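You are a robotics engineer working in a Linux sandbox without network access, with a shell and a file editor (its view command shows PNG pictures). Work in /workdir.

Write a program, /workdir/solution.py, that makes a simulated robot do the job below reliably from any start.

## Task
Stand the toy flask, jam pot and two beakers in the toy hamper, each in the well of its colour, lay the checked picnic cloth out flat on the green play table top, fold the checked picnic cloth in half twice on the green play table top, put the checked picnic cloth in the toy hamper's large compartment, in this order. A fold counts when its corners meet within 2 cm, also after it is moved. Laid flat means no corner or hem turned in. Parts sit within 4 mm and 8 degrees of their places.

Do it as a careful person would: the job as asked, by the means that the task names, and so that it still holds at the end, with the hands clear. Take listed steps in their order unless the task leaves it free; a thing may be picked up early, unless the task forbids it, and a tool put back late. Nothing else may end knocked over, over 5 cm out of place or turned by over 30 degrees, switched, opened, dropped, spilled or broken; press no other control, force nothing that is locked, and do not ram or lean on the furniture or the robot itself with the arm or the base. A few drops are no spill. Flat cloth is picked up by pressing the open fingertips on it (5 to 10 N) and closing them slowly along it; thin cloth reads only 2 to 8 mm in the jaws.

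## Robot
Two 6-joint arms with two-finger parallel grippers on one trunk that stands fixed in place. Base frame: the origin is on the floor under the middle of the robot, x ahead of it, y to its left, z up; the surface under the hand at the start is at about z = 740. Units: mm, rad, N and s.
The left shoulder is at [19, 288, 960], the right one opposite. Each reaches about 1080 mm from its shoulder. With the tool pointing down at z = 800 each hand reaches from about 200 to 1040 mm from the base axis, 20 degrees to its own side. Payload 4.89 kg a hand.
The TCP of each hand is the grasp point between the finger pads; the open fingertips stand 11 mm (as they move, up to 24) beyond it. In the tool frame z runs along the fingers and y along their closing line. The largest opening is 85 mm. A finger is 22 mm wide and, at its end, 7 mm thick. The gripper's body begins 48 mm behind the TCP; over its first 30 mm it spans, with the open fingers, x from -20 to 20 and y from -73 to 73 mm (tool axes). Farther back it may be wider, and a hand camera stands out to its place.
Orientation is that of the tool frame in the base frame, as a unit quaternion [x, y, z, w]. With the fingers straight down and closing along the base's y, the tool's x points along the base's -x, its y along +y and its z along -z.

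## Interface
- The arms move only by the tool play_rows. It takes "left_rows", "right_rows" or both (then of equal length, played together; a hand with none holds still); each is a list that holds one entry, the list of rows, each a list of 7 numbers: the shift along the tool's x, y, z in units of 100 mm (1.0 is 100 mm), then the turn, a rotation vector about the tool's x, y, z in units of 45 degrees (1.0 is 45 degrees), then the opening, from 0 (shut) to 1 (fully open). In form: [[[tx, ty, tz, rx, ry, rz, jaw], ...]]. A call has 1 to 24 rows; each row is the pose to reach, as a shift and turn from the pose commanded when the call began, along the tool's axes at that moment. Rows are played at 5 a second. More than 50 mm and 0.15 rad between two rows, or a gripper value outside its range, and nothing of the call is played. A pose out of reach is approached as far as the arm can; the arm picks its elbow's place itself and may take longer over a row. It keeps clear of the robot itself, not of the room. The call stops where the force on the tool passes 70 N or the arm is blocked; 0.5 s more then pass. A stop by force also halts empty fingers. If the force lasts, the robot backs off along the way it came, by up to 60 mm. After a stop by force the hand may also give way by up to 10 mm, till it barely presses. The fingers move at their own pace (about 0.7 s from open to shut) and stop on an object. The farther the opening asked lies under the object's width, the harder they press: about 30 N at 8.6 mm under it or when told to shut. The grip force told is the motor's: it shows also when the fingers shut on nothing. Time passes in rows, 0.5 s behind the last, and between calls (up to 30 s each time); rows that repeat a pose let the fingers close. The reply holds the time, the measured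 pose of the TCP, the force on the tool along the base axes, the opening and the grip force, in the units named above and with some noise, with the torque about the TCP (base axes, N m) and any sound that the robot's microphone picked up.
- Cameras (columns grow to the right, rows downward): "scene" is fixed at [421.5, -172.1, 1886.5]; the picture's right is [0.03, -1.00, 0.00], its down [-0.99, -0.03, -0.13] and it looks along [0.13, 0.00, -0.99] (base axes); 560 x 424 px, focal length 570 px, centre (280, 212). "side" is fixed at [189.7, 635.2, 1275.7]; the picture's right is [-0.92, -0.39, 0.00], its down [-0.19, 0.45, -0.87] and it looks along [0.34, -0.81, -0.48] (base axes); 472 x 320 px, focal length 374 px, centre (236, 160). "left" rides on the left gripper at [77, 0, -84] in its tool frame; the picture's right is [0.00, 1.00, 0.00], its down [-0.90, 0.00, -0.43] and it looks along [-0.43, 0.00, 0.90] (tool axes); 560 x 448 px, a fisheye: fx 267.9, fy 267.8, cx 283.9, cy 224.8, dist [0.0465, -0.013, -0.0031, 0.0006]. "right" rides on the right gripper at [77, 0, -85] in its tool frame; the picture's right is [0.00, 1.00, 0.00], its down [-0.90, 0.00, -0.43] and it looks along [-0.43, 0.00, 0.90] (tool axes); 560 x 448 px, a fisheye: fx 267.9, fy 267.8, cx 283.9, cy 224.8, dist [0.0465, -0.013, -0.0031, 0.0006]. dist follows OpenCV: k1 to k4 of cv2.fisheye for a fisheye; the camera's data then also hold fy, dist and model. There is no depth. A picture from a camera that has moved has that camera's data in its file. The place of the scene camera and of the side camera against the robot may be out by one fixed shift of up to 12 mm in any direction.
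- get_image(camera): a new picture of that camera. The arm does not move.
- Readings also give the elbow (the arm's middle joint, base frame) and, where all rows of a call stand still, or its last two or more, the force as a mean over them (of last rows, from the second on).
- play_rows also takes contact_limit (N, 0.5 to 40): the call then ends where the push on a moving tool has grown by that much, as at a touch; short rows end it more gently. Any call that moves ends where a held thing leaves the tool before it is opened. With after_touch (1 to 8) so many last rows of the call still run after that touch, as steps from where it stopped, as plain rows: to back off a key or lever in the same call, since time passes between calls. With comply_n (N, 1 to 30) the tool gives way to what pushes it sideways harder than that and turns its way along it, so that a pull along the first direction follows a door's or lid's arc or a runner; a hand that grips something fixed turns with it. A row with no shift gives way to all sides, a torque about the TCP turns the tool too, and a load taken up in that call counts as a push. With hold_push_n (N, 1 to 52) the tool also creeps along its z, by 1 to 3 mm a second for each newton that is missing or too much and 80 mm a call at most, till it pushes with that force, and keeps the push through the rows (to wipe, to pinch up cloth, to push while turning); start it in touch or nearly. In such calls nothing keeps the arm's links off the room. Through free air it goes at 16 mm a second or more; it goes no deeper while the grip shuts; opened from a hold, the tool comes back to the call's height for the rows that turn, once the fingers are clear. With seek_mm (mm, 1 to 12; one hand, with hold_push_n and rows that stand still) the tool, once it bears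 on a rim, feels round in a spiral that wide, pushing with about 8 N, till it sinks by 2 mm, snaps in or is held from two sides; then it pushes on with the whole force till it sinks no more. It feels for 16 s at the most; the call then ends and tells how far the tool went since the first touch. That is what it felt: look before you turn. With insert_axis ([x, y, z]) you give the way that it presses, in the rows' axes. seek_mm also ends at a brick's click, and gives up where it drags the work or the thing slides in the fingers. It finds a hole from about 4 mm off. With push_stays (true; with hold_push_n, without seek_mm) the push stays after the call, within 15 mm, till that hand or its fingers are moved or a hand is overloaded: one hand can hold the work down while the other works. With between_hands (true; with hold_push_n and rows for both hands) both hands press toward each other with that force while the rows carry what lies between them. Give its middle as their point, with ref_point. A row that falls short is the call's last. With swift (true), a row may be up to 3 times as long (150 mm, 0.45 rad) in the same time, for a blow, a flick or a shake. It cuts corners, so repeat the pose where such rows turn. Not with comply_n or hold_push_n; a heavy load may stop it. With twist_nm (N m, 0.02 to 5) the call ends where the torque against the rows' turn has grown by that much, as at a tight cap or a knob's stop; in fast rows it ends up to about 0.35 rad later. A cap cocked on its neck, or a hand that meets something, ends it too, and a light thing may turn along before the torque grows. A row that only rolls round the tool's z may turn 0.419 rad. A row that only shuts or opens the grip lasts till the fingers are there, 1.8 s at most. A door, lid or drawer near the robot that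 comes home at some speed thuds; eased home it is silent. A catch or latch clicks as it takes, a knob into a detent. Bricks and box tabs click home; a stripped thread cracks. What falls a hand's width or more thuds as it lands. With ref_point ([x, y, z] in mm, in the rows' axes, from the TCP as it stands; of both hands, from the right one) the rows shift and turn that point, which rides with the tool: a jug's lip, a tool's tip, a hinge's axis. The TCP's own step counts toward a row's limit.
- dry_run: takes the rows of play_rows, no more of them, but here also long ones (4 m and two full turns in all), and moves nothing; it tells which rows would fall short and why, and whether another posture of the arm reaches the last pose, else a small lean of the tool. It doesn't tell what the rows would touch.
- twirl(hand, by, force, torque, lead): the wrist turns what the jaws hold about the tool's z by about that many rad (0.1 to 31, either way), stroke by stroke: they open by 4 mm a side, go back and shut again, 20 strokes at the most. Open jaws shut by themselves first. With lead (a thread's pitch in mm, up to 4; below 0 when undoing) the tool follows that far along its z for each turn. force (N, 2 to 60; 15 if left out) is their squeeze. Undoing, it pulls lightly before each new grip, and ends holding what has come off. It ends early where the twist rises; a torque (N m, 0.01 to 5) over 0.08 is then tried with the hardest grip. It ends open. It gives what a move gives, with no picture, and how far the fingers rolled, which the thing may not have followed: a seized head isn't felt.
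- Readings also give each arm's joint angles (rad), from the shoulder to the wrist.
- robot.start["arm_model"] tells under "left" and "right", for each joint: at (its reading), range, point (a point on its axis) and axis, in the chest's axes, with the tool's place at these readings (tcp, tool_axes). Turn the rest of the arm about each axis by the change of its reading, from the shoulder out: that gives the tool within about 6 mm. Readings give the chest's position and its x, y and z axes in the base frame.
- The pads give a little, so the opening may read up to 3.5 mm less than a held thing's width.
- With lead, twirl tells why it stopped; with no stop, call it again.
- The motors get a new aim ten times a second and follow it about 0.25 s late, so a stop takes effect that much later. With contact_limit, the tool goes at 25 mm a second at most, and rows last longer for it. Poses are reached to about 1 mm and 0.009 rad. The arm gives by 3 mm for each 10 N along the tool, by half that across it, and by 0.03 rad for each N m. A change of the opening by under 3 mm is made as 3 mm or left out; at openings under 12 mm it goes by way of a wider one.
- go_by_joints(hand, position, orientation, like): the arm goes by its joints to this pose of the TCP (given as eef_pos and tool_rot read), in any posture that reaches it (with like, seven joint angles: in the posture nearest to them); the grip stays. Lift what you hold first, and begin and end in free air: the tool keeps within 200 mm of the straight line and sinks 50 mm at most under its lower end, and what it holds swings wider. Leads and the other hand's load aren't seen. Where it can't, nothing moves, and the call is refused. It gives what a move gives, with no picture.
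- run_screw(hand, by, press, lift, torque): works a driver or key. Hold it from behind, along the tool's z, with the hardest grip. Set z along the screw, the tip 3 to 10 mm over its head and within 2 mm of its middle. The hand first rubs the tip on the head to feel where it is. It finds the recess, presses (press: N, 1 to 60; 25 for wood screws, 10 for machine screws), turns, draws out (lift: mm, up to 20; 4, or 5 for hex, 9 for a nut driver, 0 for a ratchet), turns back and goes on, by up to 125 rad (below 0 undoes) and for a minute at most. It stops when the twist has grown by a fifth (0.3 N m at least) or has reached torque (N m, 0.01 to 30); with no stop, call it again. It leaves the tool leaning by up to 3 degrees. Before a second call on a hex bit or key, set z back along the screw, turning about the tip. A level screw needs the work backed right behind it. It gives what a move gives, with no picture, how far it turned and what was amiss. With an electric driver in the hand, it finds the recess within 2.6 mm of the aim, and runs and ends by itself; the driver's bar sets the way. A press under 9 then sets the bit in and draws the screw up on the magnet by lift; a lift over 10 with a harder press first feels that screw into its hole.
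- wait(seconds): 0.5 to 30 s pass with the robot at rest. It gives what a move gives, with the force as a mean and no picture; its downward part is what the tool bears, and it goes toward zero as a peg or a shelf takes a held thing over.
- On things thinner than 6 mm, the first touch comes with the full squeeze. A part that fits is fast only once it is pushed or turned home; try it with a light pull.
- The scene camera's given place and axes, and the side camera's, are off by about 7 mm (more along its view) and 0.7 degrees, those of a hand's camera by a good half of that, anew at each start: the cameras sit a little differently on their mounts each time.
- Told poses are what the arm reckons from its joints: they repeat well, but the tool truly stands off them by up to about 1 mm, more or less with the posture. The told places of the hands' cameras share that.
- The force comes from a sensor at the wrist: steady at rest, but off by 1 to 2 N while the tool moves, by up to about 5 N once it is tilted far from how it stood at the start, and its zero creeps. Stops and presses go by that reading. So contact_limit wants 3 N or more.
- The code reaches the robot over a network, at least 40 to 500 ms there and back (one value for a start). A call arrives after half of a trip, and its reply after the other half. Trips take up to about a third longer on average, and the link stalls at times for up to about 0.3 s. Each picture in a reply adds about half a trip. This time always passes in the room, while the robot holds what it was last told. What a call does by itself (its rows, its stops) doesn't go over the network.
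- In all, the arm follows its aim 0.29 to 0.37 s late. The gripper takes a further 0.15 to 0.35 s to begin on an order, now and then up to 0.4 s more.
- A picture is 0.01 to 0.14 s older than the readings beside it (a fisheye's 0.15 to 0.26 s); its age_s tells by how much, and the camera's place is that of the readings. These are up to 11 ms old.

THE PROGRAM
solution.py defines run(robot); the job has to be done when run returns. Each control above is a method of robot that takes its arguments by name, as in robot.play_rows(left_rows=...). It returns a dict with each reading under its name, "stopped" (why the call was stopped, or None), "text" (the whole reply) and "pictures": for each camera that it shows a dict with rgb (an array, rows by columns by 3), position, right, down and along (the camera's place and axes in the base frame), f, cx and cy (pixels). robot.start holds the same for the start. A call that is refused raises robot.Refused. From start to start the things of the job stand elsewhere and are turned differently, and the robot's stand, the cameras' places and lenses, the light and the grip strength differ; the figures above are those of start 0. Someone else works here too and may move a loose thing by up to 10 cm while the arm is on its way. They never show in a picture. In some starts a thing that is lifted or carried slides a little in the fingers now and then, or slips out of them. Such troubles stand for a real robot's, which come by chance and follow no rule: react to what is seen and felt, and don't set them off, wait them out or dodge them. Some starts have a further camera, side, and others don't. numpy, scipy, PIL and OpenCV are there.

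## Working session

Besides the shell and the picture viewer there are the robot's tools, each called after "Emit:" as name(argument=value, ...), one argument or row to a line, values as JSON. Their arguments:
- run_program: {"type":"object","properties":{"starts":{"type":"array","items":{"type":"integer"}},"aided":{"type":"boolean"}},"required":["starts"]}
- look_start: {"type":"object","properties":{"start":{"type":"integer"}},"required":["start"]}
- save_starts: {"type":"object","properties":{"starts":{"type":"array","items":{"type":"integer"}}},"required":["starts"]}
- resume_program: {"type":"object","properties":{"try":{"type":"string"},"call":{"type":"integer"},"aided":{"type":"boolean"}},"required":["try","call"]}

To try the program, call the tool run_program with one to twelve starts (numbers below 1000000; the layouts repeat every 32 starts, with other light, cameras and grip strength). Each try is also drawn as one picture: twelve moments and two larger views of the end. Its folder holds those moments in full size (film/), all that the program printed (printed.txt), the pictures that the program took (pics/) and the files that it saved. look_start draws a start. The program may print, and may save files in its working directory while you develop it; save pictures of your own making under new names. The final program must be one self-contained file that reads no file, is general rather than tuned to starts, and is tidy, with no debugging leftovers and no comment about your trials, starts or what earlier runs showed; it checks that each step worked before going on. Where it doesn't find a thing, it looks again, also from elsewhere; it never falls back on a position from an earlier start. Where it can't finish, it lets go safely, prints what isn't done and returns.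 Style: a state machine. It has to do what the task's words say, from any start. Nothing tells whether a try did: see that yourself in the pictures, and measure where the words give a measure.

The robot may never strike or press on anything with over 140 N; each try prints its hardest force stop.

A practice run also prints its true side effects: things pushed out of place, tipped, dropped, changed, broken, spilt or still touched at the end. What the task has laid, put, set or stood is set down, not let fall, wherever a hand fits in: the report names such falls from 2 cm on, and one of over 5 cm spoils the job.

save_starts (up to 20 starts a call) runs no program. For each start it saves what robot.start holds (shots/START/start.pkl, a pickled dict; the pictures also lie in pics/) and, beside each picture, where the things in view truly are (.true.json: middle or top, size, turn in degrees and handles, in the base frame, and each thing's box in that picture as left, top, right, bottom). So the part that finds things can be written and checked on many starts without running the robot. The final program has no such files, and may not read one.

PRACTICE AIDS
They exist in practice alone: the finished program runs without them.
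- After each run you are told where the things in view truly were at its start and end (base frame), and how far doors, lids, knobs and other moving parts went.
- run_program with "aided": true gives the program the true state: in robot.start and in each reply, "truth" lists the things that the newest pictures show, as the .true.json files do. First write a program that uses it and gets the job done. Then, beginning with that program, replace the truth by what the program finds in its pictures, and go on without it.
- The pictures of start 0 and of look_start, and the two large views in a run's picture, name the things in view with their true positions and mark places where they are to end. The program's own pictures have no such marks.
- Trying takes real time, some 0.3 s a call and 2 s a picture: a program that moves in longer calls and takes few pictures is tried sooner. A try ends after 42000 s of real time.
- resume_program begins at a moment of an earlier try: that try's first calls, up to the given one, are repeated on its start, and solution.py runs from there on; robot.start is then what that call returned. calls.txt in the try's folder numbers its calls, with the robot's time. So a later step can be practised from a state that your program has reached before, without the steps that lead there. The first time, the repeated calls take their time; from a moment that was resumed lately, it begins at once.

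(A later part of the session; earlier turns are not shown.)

```bash
cd /workdir; ls dev runs | head -120; wc -l dev/p*.py
```

```text
dev:
a1.py
a10.py
a11.py
a2.py
a3.py
a4.py
a5.py
a6.py
a7.py
a8.py
a9.py
b.sh
ch.py
cl.png
col.py
crop.py
e1.py
e2.py
e3.py
e4.py
e5.py
ed.py
fake.py
fit1.py
fit2.py
geo.py
hook.py
ld.py
lg.py
lib0.py
lib1.py
lim.py
m2.png
mont.py
mp.py
old
p1_base.py
p2_vision.py
p3_toys.py
p4_cloth.py
p5_plan.py
p6_job.py
r0.py
r1.py
r2.py
r3.py
r4.py
rs.py
sc0.png
sc1.png
sim.py
sum.py
t1.py
t2.py
vc.py
vs.py

runs:
002_start0
003_start0
003_start10
003_start13
003_start18
004_start0
004_start10
004_start13
004_start16
004_start18
004_start19
004_start2
004_start8
006_start0
006_start1
006_start14
006_start15
006_start22
006_start29
006_start3
006_start4
006_start5
006_start6
006_start7
006_start9
007_start0
007_start1
007_start10
007_start13
007_start16
007_start18
007_start2
007_start22
007_start3
007_start5
007_start8
007_start9
008_start0
009_start0
010_start0
011_start0
012_start0
013_start0
014_start0
014_start1
014_start12
014_start2
014_start20
014_start24
014_start3
014_start30
014_start4
014_start5
014_start8
014_start9
015_start0
015_start1
015_start12
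015_start2
015_start20
015_start24
  295 dev/p1_base.py
  121 dev/p2_vision.py
  177 dev/p3_toys.py
  140 dev/p4_cloth.py
  251 dev/p5_plan.py
  582 dev/p6_job.py
 1566 total
```

```bash
cd /workdir; cat dev/p1_base.py dev/p4_cloth.py
```

```text
"""Packs the toy hamper: four toys into their wells, then the picnic cloth, laid flat and folded twice.

The cloth is always handled in one way: a ridge is pinched up, lifted till the cloth hangs, and drawn down a
slope so that the cloth settles behind it. Held at two neighbouring corners it comes down flat; held on its
middle line it comes down folded in half.

Lengths are in mm and angles in rad. Hands are aimed by their tip, the point between the ends of the shut fingers.
"""
from collections import Counter, namedtuple
from enum import Enum
from functools import cached_property
from itertools import combinations, permutations, product

import cv2
import numpy as np
from scipy.optimize import least_squares
from scipy.spatial.transform import Rotation

LEFT, RIGHT = HANDS = ("left", "right")
SIDE = {LEFT: 1.0, RIGHT: -1.0}
UP = np.array([0.0, 0.0, 1.0])
LEVEL_AXES = np.eye(3)[:2]

# The robot
TIP = 24.0
FULL_OPENING = 85.0
FINGER_HALF_WIDTH = 11.0
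ARM_BASE = {LEFT: np.array([60.0, 420.0, 960.0]), RIGHT: np.array([60.0, -420.0, 960.0])}
UPPER_ARM, FOREARM, WRIST_LINK, WRIST_OFFSET, WRIST_TO_TIP = 425.0, 392.0, 100.0, 134.0, 266.0
SHORTEST_STRETCH, LONGEST_STRETCH = 200.0, 810.0
WIDEST_ROLL = 2.9
CHEST_FRONT_X = 160.0
CAMERA_MOUNT = np.array([77.0, 0.0, -84.0 - TIP])

# The table, which stands in a corner of the room
TABLE_Z = 740.0
TABLE_HALF = np.array([245.0, 405.0])
GAP_TO_BACK_WALL, GAP_TO_SIDE_WALL, GAP_TO_SILL, SILL_Z = 10.0, 30.0, -10.0, 855.0
TRAVEL_Z = TABLE_Z + 105

# The hamper, in its own frame
HAMPER_HALF = np.array([130.0, 100.0])
HAMPER_FLOOR_Z, WELL_RIM_Z, HAMPER_RIM_Z = TABLE_Z + 4, TABLE_Z + 18, TABLE_Z + 30
WELL_ROW_X, WELL_RADIUS = -97.0, 18.5
COMPARTMENT, COMPARTMENT_HALF = np.array([31.0, 0.0]), np.array([94.0, 96.0])
HAMPER_WALLS = [((x, 0), (2, 100)) for x in (-128, -65, 128)] + [((0, y), (130, 2)) for y in (-98, 98)]

# The cloth
CLOTH_SIDE, CHECK_PERIOD = 290.0, 20.0


class Trouble(Exception):
    """A step did not go as planned; the state machine looks again and goes on from what it sees."""


# ---------------------------------------------------------------------------------------- geometry

def norm(v):
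    return np.sqrt(np.sum(np.square(v), axis=-1))


def unit(v):
    v = np.asarray(v, float)
    return v / np.maximum(norm(v), 1e-9)[..., None]


def at(point, z):
    """The point, or the points, put at height z."""
    x, y = np.moveaxis(np.asarray(point, float)[..., :2], -1, 0)
    return np.stack(np.broadcast_arrays(x, y, z), axis=-1)


def heading(angle):
    return np.stack([np.cos(angle), np.sin(angle)], axis=-1)


def bearing(v):
    return np.arctan2(v[..., 1], v[..., 0])


def left_of(v):
    return np.stack([-v[..., 1], v[..., 0]], axis=-1)


def wrap(angle):
    return (angle + np.pi) % (2 * np.pi) - np.pi


def ramp(value, low, high):
    return np.clip((value - low) / (high - low), 0.0, 1.0)


def turn(vector):
    """The matrix, or the matrices, of the rotation vector."""
    vector = np.array(vector, float)
    return Rotation.from_rotvec(vector.reshape(-1, 3)).as_matrix().reshape(vector.shape + (3,))


def spaced(polygon, spacing, measured=None):
    """Points at even steps round the polygon; the steps may be measured on another picture of it."""
    measured = polygon if measured is None else measured
    lengths = np.concatenate([[0.0], np.cumsum(norm(np.roll(measured, -1, axis=0) - measured))])
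    steps = np.arange(0.0, lengths[-1], spacing)
    return np.column_stack([np.interp(steps, lengths, [*column, column[0]]) for column in np.transpose(polygon)])


def side_middles(polygon):
    return (polygon + np.roll(polygon, -1, axis=0)) / 2


class Frame(namedtuple("Frame", "origin yaw")):
    """Level axes with x along the heading yaw and y to the left of it."""

    def world(self, local):
        local, ahead = np.asarray(local, float), heading(self.yaw)
        return self.origin + local[..., :1] * ahead + local[..., 1:2] * left_of(ahead)

    def local(self, world):
        offset, ahead = np.asarray(world, float)[..., :2] - self.origin, heading(self.yaw)
        return np.stack([offset @ ahead, offset @ left_of(ahead)], axis=-1)

    def beyond(self, half, world):
        """How far the points lie outside the rectangle of that half size; below zero inside it."""
        return np.max(np.abs(self.local(world)) - half, axis=-1)


def rotated(v, angle):
    return Frame(np.zeros(2), angle).world(v)


# ---------------------------------------------------------------------------------------- the arms

class Pose:
    """A hand's pose and opening, or an array of them.

    With no lean the fingers point down and close across the heading yaw. The lean is a level vector: the way
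    that the fingers are swung and the angle of that swing.
    """

    def __init__(self, tip, yaw, lean=(0.0, 0.0), opening=FULL_OPENING):
        columns = [*np.moveaxis(np.asarray(tip, float), -1, 0), yaw, *np.moveaxis(np.asarray(lean), -1, 0), opening]
        self.numbers = np.stack(np.broadcast_arrays(*columns), axis=-1)
        self.tip, self.yaw, self.lean, self.opening = self.split(self.numbers)

    @staticmethod
    def split(numbers):
        return numbers[..., :3], numbers[..., 3], numbers[..., 4:6], numbers[..., 6]

    def __getitem__(self, index):
        return Pose(*self.split(self.numbers[index]))

    def but(self, **changes):
        return Pose(**{"tip": self.tip, "yaw": self.yaw, "lean": self.lean, "opening": self.opening, **changes})

    def shifted(self, shift):
        return self.but(tip=self.tip + shift)

    @cached_property
    def rot(self):
        ahead = heading(self.yaw)
        upright = np.stack([at(-ahead, 0.0), at(left_of(ahead), 0.0), at(0 * ahead, -1.0)], axis=-1)
        return turn(at(-left_of(self.lean), 0.0)) @ upright


PARKED = {LEFT: Pose((500, 440, 980), -0.6), RIGHT: Pose((520, -370, 1000), 0.3)}


def path_through(poses, stations, step):
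    """Row by row, the poses by hand that lead straight from each station to the next."""
    rows = {hand: [] for hand in poses}
    for station in stations:
        goals = {hand: station.get(hand, pose) for hand, pose in poses.items()}
        shift, swing, lean, _ = Pose.split(np.array([goals[hand].numbers - poses[hand].numbers for hand in poses]))
        count = int(np.ceil(max(1.0, *(norm(shift) / step), *((np.abs(swing) + norm(lean)) / 0.13))))
        for hand, goal in goals.items():
            rows[hand].append(np.linspace(poses[hand].but(opening=goal.opening).numbers, goal.numbers, count + 1)[1:])
        poses = goals
    return {hand: Pose(*Pose.split(np.vstack(rows[hand]))) for hand in poses}


class Posture:
    """Where an arm's links are when its hand has a given pose, as a chain of balls."""

    # Finger balls: distance behind the tip, offset when shut, and offset for each mm of opening
    FINGERS = ((14, 3, 0.5), (58, 22, 0.35), (87, 42, 0.12))
    RADII = np.array([13, 13, 18, 18, 23, 23, 24, 25, 40, 42, 46, 52, 50, 52, 50, 56, 48, 46, 50, 66, 66], float)
    FINGERTIPS, HAND_AND_WRIST = 2, 16

    def __init__(self, hand, pose):
        base, tip = ARM_BASE[hand], pose.tip
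        across, closing, along = np.moveaxis(pose.rot, -1, 0)
        centre = tip - WRIST_TO_TIP * along
        distance = np.maximum(norm((centre - base)[..., :2]), WRIST_OFFSET + 1)
        angle = bearing(centre - base) + SIDE[hand] * np.arcsin(WRIST_OFFSET / distance)
        out, inward = at(heading(angle), 0.0), at(-SIDE[hand] * left_of(heading(angle)), 0.0)

        def raised(line):
            return unit(UP * np.sum(line * out, axis=-1, keepdims=True) - out * line[..., 2:])

        link = raised(along)
        second = centre - WRIST_LINK * link
        first = second - WRIST_OFFSET * inward
        stretch, line = norm(first - base), unit(first - base)
        reach = np.minimum((UPPER_ARM ** 2 - FOREARM ** 2 + stretch ** 2) / (2 * stretch), UPPER_ARM)[..., None]
        elbow = base + reach * line + np.sqrt(UPPER_ARM ** 2 - reach ** 2) * raised(line)
        roll = np.arctan2(np.sum(link * closing, axis=-1), -np.sum(link * across, axis=-1))
        roll = angle - pose.yaw + wrap(roll - angle + pose.yaw)
        self.slack = np.min([stretch - SHORTEST_STRETCH, LONGEST_STRETCH - stretch, 100 * (WIDEST_ROLL - np.abs(roll)),
                             300 * (0.92 - np.abs(np.sum(along * inward, axis=-1)))], axis=0)
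        self.balls = np.stack([
            *(tip - back * along + way * (shut + gain * pose.opening[..., None]) * closing
              for back, shut, gain in self.FINGERS for way in (1, -1)),
            tip + pose.rot @ CAMERA_MOUNT, tip + 50 * across - 138 * along,
            *(tip - back * along for back in (112, 160, 210)),
            centre, (centre + second) / 2, second, (first + second) / 2, first,
            *(first + (elbow - first) * part for part in (0.25, 0.5, 0.75, 1.0)), elbow + WRIST_OFFSET * inward,
        ], axis=-2)


def gap_between(balls, others):
    """The room between two arms."""
    distances = norm(balls[..., :, None, :] - others[..., None, :, :])
    return np.min(distances - Posture.RADII[:, None] - Posture.RADII, axis=(-2, -1))


class Arms:
    """The robot's controls in terms of poses in the base frame."""

    ROWS_IN_A_CALL = 24

    def __init__(self, robot):
        self.robot = robot
        self.readings = dict(robot.start)
        self.asked = {hand: min(self.width(hand), FULL_OPENING) for hand in HANDS}
        self.mount_error = np.zeros(6)

    def rot(self, hand):
        return Rotation.from_quat(self.readings[hand + "_tool_rot"]).as_matrix()

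    def tcp(self, hand):
        return np.array(self.readings[hand + "_eef_pos"], float)

    def width(self, hand):
        return float(self.readings[hand + "_width"])

    def moment_about(self, hand, point):
        """The torque on the tool about the point, in N mm."""
        force, moment = self.readings[hand + "_contact_force"], self.readings[hand + "_moment"]
        return 1000 * np.array(moment) + np.cross(self.tcp(hand) - point, force)

    def pose(self, hand):
        rot, joints = self.rot(hand), self.readings[hand + "_joint angles"]
        lean = unit(rot[:2, 2]) * np.arccos(np.clip(-rot[2, 2], -1, 1))
        yaw, rough_yaw = bearing(-turn(at(left_of(lean), 0.0)) @ rot[:, 0]), SIDE[hand] * (joints[-1] - joints[0])
        return Pose(self.tcp(hand) + TIP * rot[:, 2], rough_yaw + wrap(yaw - rough_yaw), lean, self.asked[hand])

    def poses(self, hands=HANDS):
        return {hand: self.pose(hand) for hand in hands}

    def look(self, camera=RIGHT):
        picture = self.robot.get_image(camera=camera)["pictures"][camera]
        return View(picture, self.mount_error if camera == RIGHT else np.zeros(6))

    def move(self, *stations, step=42.0, hold=0, **options):
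        """Goes through the stations, each a Pose by hand, and stays for so many rows; tells of a touch."""
        poses = self.poses([hand for hand in HANDS if any(hand in station for station in stations)])
        path = path_through(poses, [*stations, *[{}] * hold], step)
        for first in range(0, len(next(iter(path.values())).tip), self.ROWS_IN_A_CALL):
            if self.play({hand: rows[first:first + self.ROWS_IN_A_CALL] for hand, rows in path.items()}, options):
                return True
        return False

    def play(self, path, options):
        try:
            reply = self.robot.play_rows(**{hand + "_rows": [self.rows(hand, path[hand])] for hand in path}, **options)
        except self.robot.Refused as refusal:
            raise Trouble(f"a move was refused: {refusal}") from refusal
        self.readings.update(reply)
        self.asked.update({hand: float(rows.opening[-1]) for hand, rows in path.items()})
        why = reply["stopped"]
        if why and "contact_limit" in options and "as was asked" in why:
            return True
        if why:
            raise Trouble(why)
        for hand, rows in path.items():
            off = norm(self.pose(hand).tip - rows.tip[-1]) + 150 * np.linalg.norm(self.rot(hand) - rows.rot[-1])
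            if off > 14 and "hold_push_n" not in options:
                raise Trouble(f"the {hand} hand fell short of its pose")
        return False

    def rows(self, hand, poses):
        rot = self.rot(hand)
        shifts = (poses.tip - TIP * poses.rot[..., 2] - self.tcp(hand)) @ rot
        turns = Rotation.from_matrix(rot.T @ poses.rot).as_rotvec()
        return np.column_stack([shifts / 100, turns / (np.pi / 4), poses.opening / FULL_OPENING]).round(5).tolist()


# ---------------------------------------------------------------------------------------- the cloth

Corner = namedtuple("Corner", "index point sides angle sureness")


class Cloth:
    """The cloth's outline as one view shows it, counter-clockwise, and what can be told from that outline."""

    PITCH = 1.25

    def __init__(self, view, table, hamper, z=TABLE_Z + 2):
        self.grid = grid = Map(table, TABLE_HALF + 60, self.PITCH, z)
        red, straw, green, clear, shade = view.sample(
            [view.colour("red"), view.colour("straw"), view.green, view.clear, view.red], grid.points)
        checks = cv2.morphologyEx((red * clear > 0.5).astype(np.uint8), cv2.MORPH_OPEN, self.brush(2))
        body = cv2.morphologyEx(checks, cv2.MORPH_CLOSE, self.brush(13))
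        body = self.largest(cv2.morphologyEx(body, cv2.MORPH_OPEN, self.brush(4)))
        # The pale checks along the outline can be told only from the table's green and the hamper's straw.
        near = cv2.dilate(body, self.brush(16))
        ground = (green > 0.5) | ((straw > 0.5) & (hamper.beyond(HAMPER_HALF, grid.points) < 20) & (body == 0))
        doubtful = cv2.dilate(cv2.erode((1 - near) & ~ground, self.brush(4)), self.brush(18))
        mask = (body | near & (1 - doubtful)) & ~ground & (clear > 0.5)
        self.mask = self.largest(cv2.morphologyEx(mask, cv2.MORPH_OPEN, self.brush(2)))
        self.share = float(self.mask.sum()) * (self.PITCH / CLOTH_SIDE) ** 2
        self.seen = self.share > 0.04
        if not self.seen:
            return
        self.whole = clear[cv2.dilate(self.mask, self.brush(5)) > 0].min() > 0.5
        contour = cv2.findContours(self.mask, cv2.RETR_EXTERNAL, cv2.CHAIN_APPROX_NONE)[0][0][:, 0, ::-1]
        self.outline = spaced(grid.world(contour), 1.05)
        self.centre = grid.world(np.argwhere(self.mask).mean(axis=0))
        inner = cv2.erode(self.mask, self.brush(2)) > 0
        self.spots, self.whiteness = grid.points[inner][:, :2], np.exp(-shade[inner])

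    def brush(self, radius):
        return cv2.getStructuringElement(cv2.MORPH_ELLIPSE, (2 * int(radius / self.PITCH) + 1,) * 2)

    @staticmethod
    def largest(mask):
        contours = cv2.findContours(mask, cv2.RETR_EXTERNAL, cv2.CHAIN_APPROX_SIMPLE)[0]
        return cv2.drawContours(0 * mask, sorted(contours, key=cv2.contourArea)[-1:], -1, 1, -1)

    def depth(self, point):
        """How far inside the outline the point lies."""
        return cv2.pointPolygonTest(self.outline.astype(np.float32), tuple(map(float, point[:2])), True)

    def has_moved(self, view):
        """Whether the view shows much table where the cloth was, or checks where it wasn't."""
        red, green = view.sample([view.colour("red"), view.green], self.grid.points)
        near = norm(self.grid.points - view.position) < 240
        bare = (green > 0.5) & (cv2.erode(self.mask, self.brush(6)) > 0)
        covered = (red > 0.5) & (cv2.dilate(self.mask, self.brush(12)) == 0)
        print("moved?", int((bare & near).sum() * 1.56), int((covered & near).sum() * 1.56))  #DBG
        return ((bare | covered) & near).sum() * self.PITCH ** 2 > 700

    def hem_likeness(self, points, direction):
        """1 where the checks run along the direction, as they do at a hem; -1 where they cross it diagonally."""
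        near = norm(self.spots - points.mean(axis=0)) < 24
        spots, whiteness = self.spots[near], self.whiteness[near]
        if len(spots) < 50:
            return 0.0
        angles = np.linspace(0, np.pi, 36, endpoint=False)
        waves = np.exp(2j * np.pi / CHECK_PERIOD * spots @ heading(bearing(direction) + angles).T)
        power = np.abs((whiteness - whiteness.mean()) @ waves) ** 4
        return float(power @ np.cos(4 * angles) / power.sum())

    def corner_at(self, index):
        """The outline's corner at that point, with how surely it is one of the cloth's own four."""
        runs = [self.outline[(index + way * np.arange(5, 40)) % len(self.outline)] for way in (-1, 1)]
        sides = np.array([unit(np.polyfit(np.arange(len(run)), run, 1)[0]) for run in runs])
        angle = np.arccos(np.clip(sides[0] @ sides[1], -1, 1))
        point = self.outline[index]
        if 0.6 < angle < 2.2:
            sharp = crossing([run.mean(axis=0) for run in runs], sides)
            point = sharp if norm(sharp - point) < 7 else point
        hems = np.mean([self.hem_likeness(run, side) for run, side in zip(runs, sides)])
        return Corner(index, point, sides, angle, ramp(abs(angle - np.pi / 2), 0.5, 0.2) * ramp(hems, 0.0, 0.65))

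    @cached_property
    def corners(self):
        outline = self.outline
        bend = wrap(bearing(np.roll(outline, -22, axis=0) - outline) - bearing(outline - np.roll(outline, 22, axis=0)))
        bend = np.mean([np.roll(bend, shift) for shift in range(-3, 4)], axis=0)
        corners = []
        while bend.max() > 0.5:
            corners.append(self.corner_at(int(bend.argmax())))
            bend[(corners[-1].index + np.arange(-24, 25)) % len(bend)] = 0
        return corners

    def hem_between(self, one, other):
        """How surely the outline from one corner on to the other is a straight hem."""
        run = np.roll(self.outline, -one.index, axis=0)[:(other.index - one.index) % len(self.outline)]
        straight = ramp(np.abs((run - one.point) @ left_of(unit(other.point - one.point))).max(), 50, 22)
        if not straight:
            return 0.0
        hems = [self.hem_likeness(part, part[-1] - part[0]) for part in np.array_split(run, 7)[1:-1]]
        return straight * ramp(np.mean(hems), -0.1, 0.6)

    def shoulders(self):
        """The outline's length, and its widest point on either side of that line with the farther end and the width."""
        points = self.outline[::4]
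        lengths = norm(points[:, None] - points)
        ends = [self.corner_at(4 * index) for index in np.unravel_index(lengths.argmax(), lengths.shape)]
        beside = (self.outline - ends[0].point) @ left_of(unit(ends[1].point - ends[0].point))
        apex = max(ends, key=lambda end: norm(end.point - self.centre))
        away = np.abs(norm(self.outline - apex.point) - 1.07 * CLOTH_SIDE)
        widest = [int(np.argmax(way * beside - 0.5 * away)) for way in (1, -1)]
        return lengths.max(), [(apex, self.corner_at(index), abs(beside[index])) for index in widest]

    @cached_property
    def box(self):
        """The corners of the four-sided figure that fits the outline, in order round it."""
        box = cv2.boxPoints(cv2.minAreaRect(self.outline.astype(np.float32))).astype(float)
        for _ in range(2):
            ends = np.roll(box, -1, axis=0)
            aims = np.linspace(box, ends, 41, axis=1)[:, 3:-3]
            runs = self.outline[norm(aims[:, :, None] - self.outline).argmin(axis=-1)].astype(np.float32)
            lines = np.array([cv2.fitLine(run, cv2.DIST_HUBER, 0, 0.01, 0.01)[:, 0] for run in runs], float)
            if np.abs(np.sum(lines[:, :2] * unit(ends - box), axis=-1)).min() > 0.95:
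                box = np.array([crossing(pair[:, 2:], pair[:, :2]) for pair in (lines[[i - 1, i]] for i in range(4))])
        return box

    @property
    def sides(self):
        """The lengths of the box's sides; each runs from the corner of its number to the next."""
        return norm(np.roll(self.box, -1, axis=0) - self.box)

    @property
    def unevenness(self):
        """How far the outline and the box stray from each other at the most."""
        distances = norm(np.vstack([self.box, spaced(self.box, 2.0)])[:, None] - self.outline)
        return max(distances.min(axis=0).max(), distances.min(axis=1).max())


def crossing(points, directions):
    """Where two lines meet."""
    normals = left_of(directions)
    return np.linalg.solve(normals, np.sum(normals * points, axis=-1))
```

```bash
cd /workdir; cat dev/p5_plan.py; cat dev/hook.py dev/lim.py
```

```text
# ---------------------------------------------------------------------------------------- planning

Site = namedtuple("Site", "point outward cost")
Grip = namedtuple("Grip", "pose outward cost")
Plan = namedtuple("Plan", "grips carry lay swing goal cost")


class Room:
    """What the arms have to keep clear of, and poses and ways that do so."""

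    SPARE = 4.0
    LEANS = np.arange(-0.8, 0.81, 0.1)

    def __init__(self, table, hamper):
        self.table, self.hamper = table, hamper
        self.loose, self.stood = {}, []

    def in_well(self, toy):
        return Sighting(toy, at(self.hamper.world(toy.well), HAMPER_FLOOR_Z + toy.height / 2), UP)

    def slack(self, hand, pose):
        """How far the arm is, in this pose, from its limits and from anything in the room."""
        posture = Posture(hand, pose)
        balls, index = posture.balls, np.arange(len(Posture.RADII))
        (x, y), z = np.moveaxis(self.table.local(balls), -1, 0), balls[..., 2]
        gaps = [TABLE_HALF[0] + GAP_TO_BACK_WALL - x,
                TABLE_HALF[1] + y + np.where(z - Posture.RADII > SILL_Z, GAP_TO_SIDE_WALL, GAP_TO_SILL),
                np.where(index < Posture.FINGERTIPS, np.inf, z - TABLE_Z),
                np.where(index < Posture.HAND_AND_WRIST, balls[..., 0] - CHEST_FRONT_X, np.inf)]
        local = self.hamper.local(balls)
        blocks = [(norm(np.maximum(np.abs(local - middle) - half, 0)), HAMPER_RIM_Z) for middle, half in HAMPER_WALLS]
        for thing in [*self.loose.values(), *map(self.in_well, self.stood)]:
            toy = thing.toy
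            radius, rise = (toy.radius, toy.height / 2) if thing.upright else (toy.height / 2, toy.radius)
            blocks.append((np.maximum(norm((balls - thing.middle)[..., :2]) - radius, 0), thing.middle[2] + rise))
        gaps += [np.hypot(beside, np.maximum(z - top, 0)) for beside, top in blocks]
        return np.minimum(posture.slack, np.min(np.min(gaps, axis=0) - Posture.RADII, axis=-1))

    def reaching(self, hand, pose):
        """The pose, leaned no more than it takes to reach it and clear the walls."""
        if self.slack(hand, pose) >= 2 * self.SPARE:
            return pose
        leaned = pose.but(lean=pose.lean + self.extra_leans(hand, pose.tip))
        return leaned[np.argmax(np.minimum(self.slack(hand, leaned), 2 * self.SPARE))]

    def extra_leans(self, hand, point):
        away = bearing(point - ARM_BASE[hand])
        ways = heading(np.array([away, self.table.yaw - np.pi / 4, self.table.yaw - np.pi / 2, away + np.pi]))
        return (np.arange(0.0, 1.21, 0.1)[:, None, None] * ways).reshape(-1, 2)

    def viewpoint(self, target, distance, yaw=0.1, aslant=0.1):
        """A pose from which the right hand's camera sees the target."""
        poses = Pose(target, yaw, self.extra_leans(RIGHT, target))
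        poses = poses.shifted(-poses.rot @ (distance * unit([-aslant, 0.0, 1.0]) + CAMERA_MOUNT))
        return poses[np.argmax(np.minimum(self.slack(RIGHT, poses), 2 * self.SPARE))]

    def is_clear(self, poses, stations):
        """Whether the way through the stations is free; arms that start in a tight spot may not go deeper."""
        path = path_through(poses, [{}, *stations], 25.0)
        gap = gap_between(*(Posture(hand, path[hand]).balls for hand in HANDS)) - self.SPARE
        slacks = [gap, *(self.slack(hand, path[hand]) for hand in HANDS)]
        return all(slack.min() >= min(0.0, slack[0] - 2) for slack in slacks)

    def way(self, poses, goals, height):
        """Stations that take the hands up, across at the height and down to their goals without meeting."""
        park = {hand: {hand: PARKED[hand].but(opening=poses[hand].opening)} for hand in HANDS}
        single = {hand: {hand: goals[hand]} if hand in goals else {} for hand in HANDS}
        for legs in ([goals], [single[RIGHT], single[LEFT]], [single[LEFT], single[RIGHT]],
                     [park[LEFT], single[RIGHT], single[LEFT]], [park[RIGHT], single[LEFT], single[RIGHT]],
                     [{**park[LEFT], **park[RIGHT]}, goals]):
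            now, stations = dict(poses), []
            for leg in filter(None, legs):
                for part in (0.0, 0.5, 1.0):
                    between = {hand: Pose(*Pose.split(now[hand].numbers * (1 - part) + goal.numbers * part))
                               for hand, goal in leg.items()}
                    stations.append({hand: self.reaching(hand, pose.shifted(UP * max(height - pose.tip[2], 0)))
                                     for hand, pose in between.items()})
                stations.append(leg)
                now.update(leg)
            if self.is_clear(poses, stations):
                return stations
        return None

    def level_poses(self, hand, point, yaw, opening):
        """Poses whose level jaws touch down at the point, and a cost for each: endless where it isn't free."""
        leans = self.LEANS[:, None] * heading(yaw)
        ahead, rise = 8 * unit(leans) * ramp(norm(leans), 0.0, 0.2)[:, None], FINGER_HALF_WIDTH * np.sin(norm(leans))
        poses = Pose(point + at(ahead, rise), yaw, leans, opening)
        return poses, np.where(self.slack(hand, poses) >= self.SPARE, norm(leans) + norm(leans) ** 2, np.inf)

    def side_by_side(self, choices):
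        """The cheapest poses, out of each hand's choices, that keep clear of each other, and their cost."""
        costs = sum(np.ix_(*(cost for _, cost in choices.values())))
        if len(choices) == 2 and np.isfinite(costs.min()):
            one, other = (Posture(hand, poses).balls for hand, (poses, _) in choices.items())
            costs = np.where(gap_between(one[:, None], other) >= 4 * self.SPARE, costs, np.inf)
        best = np.unravel_index(costs.argmin(), costs.shape)
        return {hand: poses[index] for (hand, (poses, _)), index in zip(choices.items(), best)}, costs.min()

    def grips(self, sites, opening):
        """The ways for the hands to pinch, each at one of its sites, cheapest first."""
        choices = {hand: [] for hand in sites}
        for hand in sites:
            for site, flip in product(sites[hand], (-0.5, 0.5)):
                away = bearing(site.point - ARM_BASE[hand])
                yaw = away + wrap(site.outward + flip * np.pi - away)
                poses, costs = self.level_poses(hand, site.point, yaw, opening)
                if np.isfinite(costs.min()) and self.table.beyond(TABLE_HALF, site.point) < -18:
                    choices[hand].append((site, (poses, costs + site.cost + 0.02 * abs(yaw - away))))
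        ways = []
        for chosen in product(*choices.values()):
            poses, cost = self.side_by_side({hand: choice for hand, (_, choice) in zip(sites, chosen)})
            if np.isfinite(cost):
                ways.append({hand: Grip(poses[hand], site.outward, cost / len(sites))
                             for hand, (site, _) in zip(sites, chosen)})
        return sorted(ways, key=lambda way: sum(grip.cost for grip in way.values()))

    def places(self, hold, tips):
        """Frames, each with a cost, in which the cloth fits on the table and the tips reach, now and next time."""
        origins = Map(self.table, TABLE_HALF, 12.0).points[..., :2].reshape(-1, 1, 2)
        border, places = np.vstack([spaced(np.array(hold.footprint), 30.0), hold.footprint]), []
        for yaw in self.table.yaw + np.radians(np.arange(-180, 180, 15)):
            points = origins + rotated(border, yaw)
            crowding = np.maximum(self.table.beyond(TABLE_HALF - 30, points), -self.hamper.beyond(HAMPER_HALF + 45, points))
            cost = (np.maximum(crowding.max(axis=1), 0) / 24) ** 3 + 0.25 * abs(wrap(yaw - hold.lead))
            cost += norm(points.mean(axis=1) - HANDY_PLACE) / 500
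            cost += 2 * ramp(norm(origins + rotated(hold.next_grips, yaw) - ARM_BASE[LEFT][:2]).min(axis=1), 930, 1030)
            for (hand, tip), back in product(tips.items(), (0, hold.slope[0][0])):
                spots = origins[:, 0] + rotated(tip - (back, 0), yaw)
                distance, (x, y) = norm(spots - ARM_BASE[hand][:2]), self.table.local(spots).T
                cost += 0.3 * ramp(distance, 950, 1090) if back else ramp(distance, 900, 1050)
                cost[(distance > (1090 if back else 1040)) | (x > TABLE_HALF[0] - 45) | (y < 70 - TABLE_HALF[1])] = np.inf
            for _ in range(3):
                best = cost.argmin()
                places.append((cost[best], Frame(origins[best, 0], yaw)))
                cost[norm(origins[:, 0] - origins[best]) < 20] = np.inf
        return [place for place in places if place[0] < 6]

    def carrying(self, grips, start, goal, hold):
        """The plan that takes the pinched cloth from the start frame to the goal frame, or None."""
        swing, slope = wrap(goal.yaw - start.yaw), hold.slope
        floor, (run, top) = floor_under(goal.origin, self.hamper), slope[0]
        spots = {hand: start.local(grip.pose.tip) for hand, grip in grips.items()}
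        wide = {hand: hold.widened(spot) for hand, spot in spots.items()}
        choices = {}
        for hand, grip in grips.items():
            yaw = grip.pose.yaw + swing
            poses = Pose(at(goal.world(wide[hand]), floor + slope[-1][1] + FINGER_HALF_WIDTH * np.sin(np.abs(self.LEANS))),
                         yaw, self.LEANS[:, None] * heading(yaw), 0.0)
            cost = 0.5 * norm(poses.lean) + 0.6 * norm(poses.lean - rotated(grip.pose.lean, swing))
            opened = poses.but(opening=44.0).shifted(at(hold.stroke * heading(grip.outward + swing), 0))
            choices[hand] = poses, np.where(np.minimum(self.slack(hand, poses), self.slack(hand, opened)) >= 1, cost, np.inf)
        ends, cost = self.side_by_side(choices)
        if np.isinf(cost):
            return None
        carry = []
        for part in np.linspace(0, 1, 5):
            frame = Frame(start.origin + (goal.world((-run, 0)) - start.origin) * part, start.yaw + swing * part)
            carry.append({hand: self.reaching(hand, Pose(
                at(frame.world(spots[hand]), floor + top), grip.pose.yaw + swing * part,
                rotated(grip.pose.lean * (1 - part) + rotated(ends[hand].lean, -swing) * part, swing * part), 0.0))
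                for hand, grip in grips.items()})
        lay = [{hand: self.reaching(hand, end.but(tip=at(goal.world(wide[hand] - (back, 0)), floor + height)))
                for hand, end in ends.items()} for back, height in slope[:-1]] + [ends]
        if not self.is_clear({**PARKED, **{hand: grip.pose for hand, grip in grips.items()}}, carry + lay):
            return None
        return Plan(grips, carry, lay, swing, goal, cost)

    def plan(self, ways, start, places, hold):
        """The cheapest plan out of the ways to grip and the places to lay the cloth, or None."""
        tries = []
        for grips, (cost, goal) in product(ways, places):
            swing = wrap(goal.yaw - start.yaw)
            line = bearing(grips[RIGHT].pose.tip - grips[LEFT].pose.tip) + swing if len(grips) == 2 else -1.0
            rolls = [bearing(goal.origin - ARM_BASE[hand][:2]) - grip.pose.yaw - swing for hand, grip in grips.items()]
            if -2.6 < line < 0.6 and np.max(np.abs(rolls)) < np.pi:
                tries.append((cost + sum(grip.cost for grip in grips.values()) + 0.1 * abs(swing), grips, goal))
        best, failures = None, Counter()
        for cost, grips, goal in sorted(tries, key=lambda entry: entry[0]):
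            if best and cost > best.cost - 0.15 or sum(failures.values()) > 160:
                break
            if failures[id(grips)] < 12 and failures[id(goal)] < 4:
                plan = self.carrying(grips, start, goal, hold)
                if plan and (not best or cost + plan.cost < best.cost):
                    best = plan._replace(cost=cost + plan.cost)
                failures.update((id(grips), id(goal)))
        return best

    def plan_on_table(self, ways, start, hold):
        """The cheapest plan that lays the cloth on the table; a shorter slope is taken where room is short."""
        plans = []
        for share, cost in ((1.0, 0.0), (0.82, 0.5)):
            if ways and not any(plan.cost < 1.5 for plan in plans):
                shorter = hold._replace(slope=np.array(hold.slope) * (share, 1.0))
                tips = {hand: hold.widened(start.local(grip.pose.tip)) for hand, grip in ways[0].items()}
                plan = self.plan(ways, start, self.places(shorter, tips), shorter)
                plans += [plan._replace(cost=plan.cost + cost)] if plan else []
        return min(plans, key=lambda plan: plan.cost, default=None)


class Hold(namedtuple("Hold", "slope stroke footprint next_grips lead widen", defaults=((), [(0, 0)], np.pi, 0.0))):
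    """How held cloth comes down, in a frame at the held corner, hem or fold with x the way that it is drawn.

    The slope lists the tips' distances back from the end and their heights. The hands move apart by widen
    before it, and outward by the stroke as they open. The lead is the heading that suits best.
    """

    def widened(self, tip):
        return tip + (0, np.sign(tip[1]) * self.widen / 2)


INSET = 40.0
HANDY_PLACE = np.array([620.0, -100.0])
LANDING = [(30, 38), (-14, 32), (0, 6)]
CORNER_HOLD = Hold([(410, 380), *LANDING], 27, [(20, 0), (-260, 100), (-390, 0), (-260, -100)], [(-45, 0)], 2.0)
PACK_HOLD = Hold([(120, 168), (120, 104), (84, 78), (36, 40), (0, 7)], 0)


def hem_hold(span, widen, surer_side):
    """Both hands on one edge. Unless they are a side's length apart, some cloth lies beyond the less sure corner."""
    skew = np.arccos(min(CLOTH_SIDE / span, 1.0))
    beyond = 0.8 * (CLOTH_SIDE * (np.cos(skew) + np.sin(skew)) - span)
    left, right = (span / 2 + (beyond if way * surer_side < 0 else 0.0) for way in (1, -1))
    front, back = 30, 30 - CLOTH_SIDE * np.cos(skew)
    footprint = np.array([(front, -span / 2), (front, span / 2), (back, left), (back, -right)])
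    return Hold([(310, 290), (300, 245), (160, 125), *LANDING], 27, footprint, side_middles(footprint), widen=widen)


def fold_hold(width):
    footprint = np.array([(5, -width / 2), (5, width / 2), (-CLOTH_SIDE / 2, width / 2), (-CLOTH_SIDE / 2, -width / 2)])
    next_grips = side_middles(footprint)[::2] if width > 0.75 * CLOTH_SIDE else footprint[:2] - (30, 0)
    return Hold([(200, 150), (200, 124), (140, 98), (60, 48), (0, 5)], 0, footprint, next_grips)


def corner_sites(cloth, corner, hamper, lead):
    """Where to pinch with both fingertips on the cloth next to a corner: across either edge, or along the middle."""
    middle, sites = unit(corner.sides.sum(axis=0)), []
    for inward in (*(unit(middle - side * (side @ middle)) for side in corner.sides), middle):
        if inward is middle:
            spots, cost = corner.point + np.arange(INSET + 8, INSET + 24, 3)[:, None] * middle, 0.5 * ramp(corner.angle, 0.9, 1.4)
        else:
            along = unit(middle - inward * (inward @ middle))
            spots, cost = corner.point + INSET * inward + np.arange(12, 40, 3)[:, None] * along, 0.0
        for index, spot in enumerate(spots):
            if cloth.depth(spot + 26 * inward) > 7 and cloth.depth(spot - 22 * inward) > 2:
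                cost += 0.12 * index + 0.4 * (1 + inward @ heading(lead))
                sites.append(Site(at(spot, floor_under(spot, hamper) + 5), bearing(-inward), cost))
                break
    return sites


import time, builtins, traceback, pickle
np.set_printoptions(precision=1, suppress=True, linewidth=250, legacy="1.25")
class Spy:
    n = 0; t = 0; truth = {}; t0 = time.time(); shots = []
    def __init__(s, robot):
        s.r = robot; s.start = robot.start; s.Refused = robot.Refused; s.see(robot.start)
    def see(s, rep):
        Spy.t = rep.get("time_s", Spy.t)
        b = [t for t in rep.get("truth", []) if t["name"] == "toy beaker"]
        for t in rep.get("truth", []): Spy.truth[t["name"]] = t
        if b: Spy.truth["beakers"] = b
    def __getattr__(s, name):
        def call(**kw):
            rep = getattr(s.r, name)(**kw); Spy.n += 1; s.see(rep)
            extra = [l[:110] for l in rep["text"].split("\n") if l and not l.startswith(("left_", "right_", "time_s", "chest", "left joints", "right joints", "stops so far", "hardest press")) and "as was asked" not in l]
            if extra and name != "get_image": print("  !", extra)
            if name == "get_image":
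                Spy.shots.append(dict(n=Spy.n, cam=kw["camera"], truth=rep.get("truth")))
            return rep
        return call
def print(*a):
    with open("log.txt", "a") as f: builtins.print(f"[{Spy.n} p{len(Spy.shots)-1} {Spy.t:.0f}s]", *a, file=f)
def TC():
    t = Spy.truth.get("checked picnic cloth")
    return np.array(t["own_corners"]) if t else None
def TS():
    t = Spy.truth.get("checked picnic cloth")
    return " ".join("%d,%d,%d" % (c[0], c[1], c[2] - 740) for c in t["own_corners"]) + f" open {t['lies_open']} top {t['top_z']-740:.0f}" if t else ""
def TID(p):
    c = TC()
    if c is None: return "?"
    d = norm(c[:, :2] - p); return int(d.argmin()) if d.min() < 20 else "-"
def SNAP(job, tag):
    if Spy.truth:
        job.arms.look("side" if "side" in job.arms.robot.start.get("pictures", {}) else "scene"); print(" ", tag, TS())
run_plain = run
def run(robot):
    try: run_plain(Spy(robot))
    except Exception: print("CRASH", traceback.format_exc()[-900:]); builtins.print("CRASH")
    print("real", int(time.time() - Spy.t0))
    pickle.dump(dict(shots=Spy.shots, keep=KEEP), open("shots.pkl", "wb"))
KEEP = {}

Job.MOST_VISITS = {State.SURVEY: 5, State.STAND_TOYS: 16, State.LAY_FLAT: 8, State.FOLD_ONCE: 3, State.FOLD_TWICE: 3, State.PACK: 3}
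def _init(self, robot, plain=Job.__init__):
    global INSET
    plain(self, robot); INSET = (34.0, 40.0, 46.0)[int(np.asarray(robot.start["pictures"]["scene"]["rgb"]).sum()) % 3]; print("INSET", INSET)
Job.__init__ = _init
```

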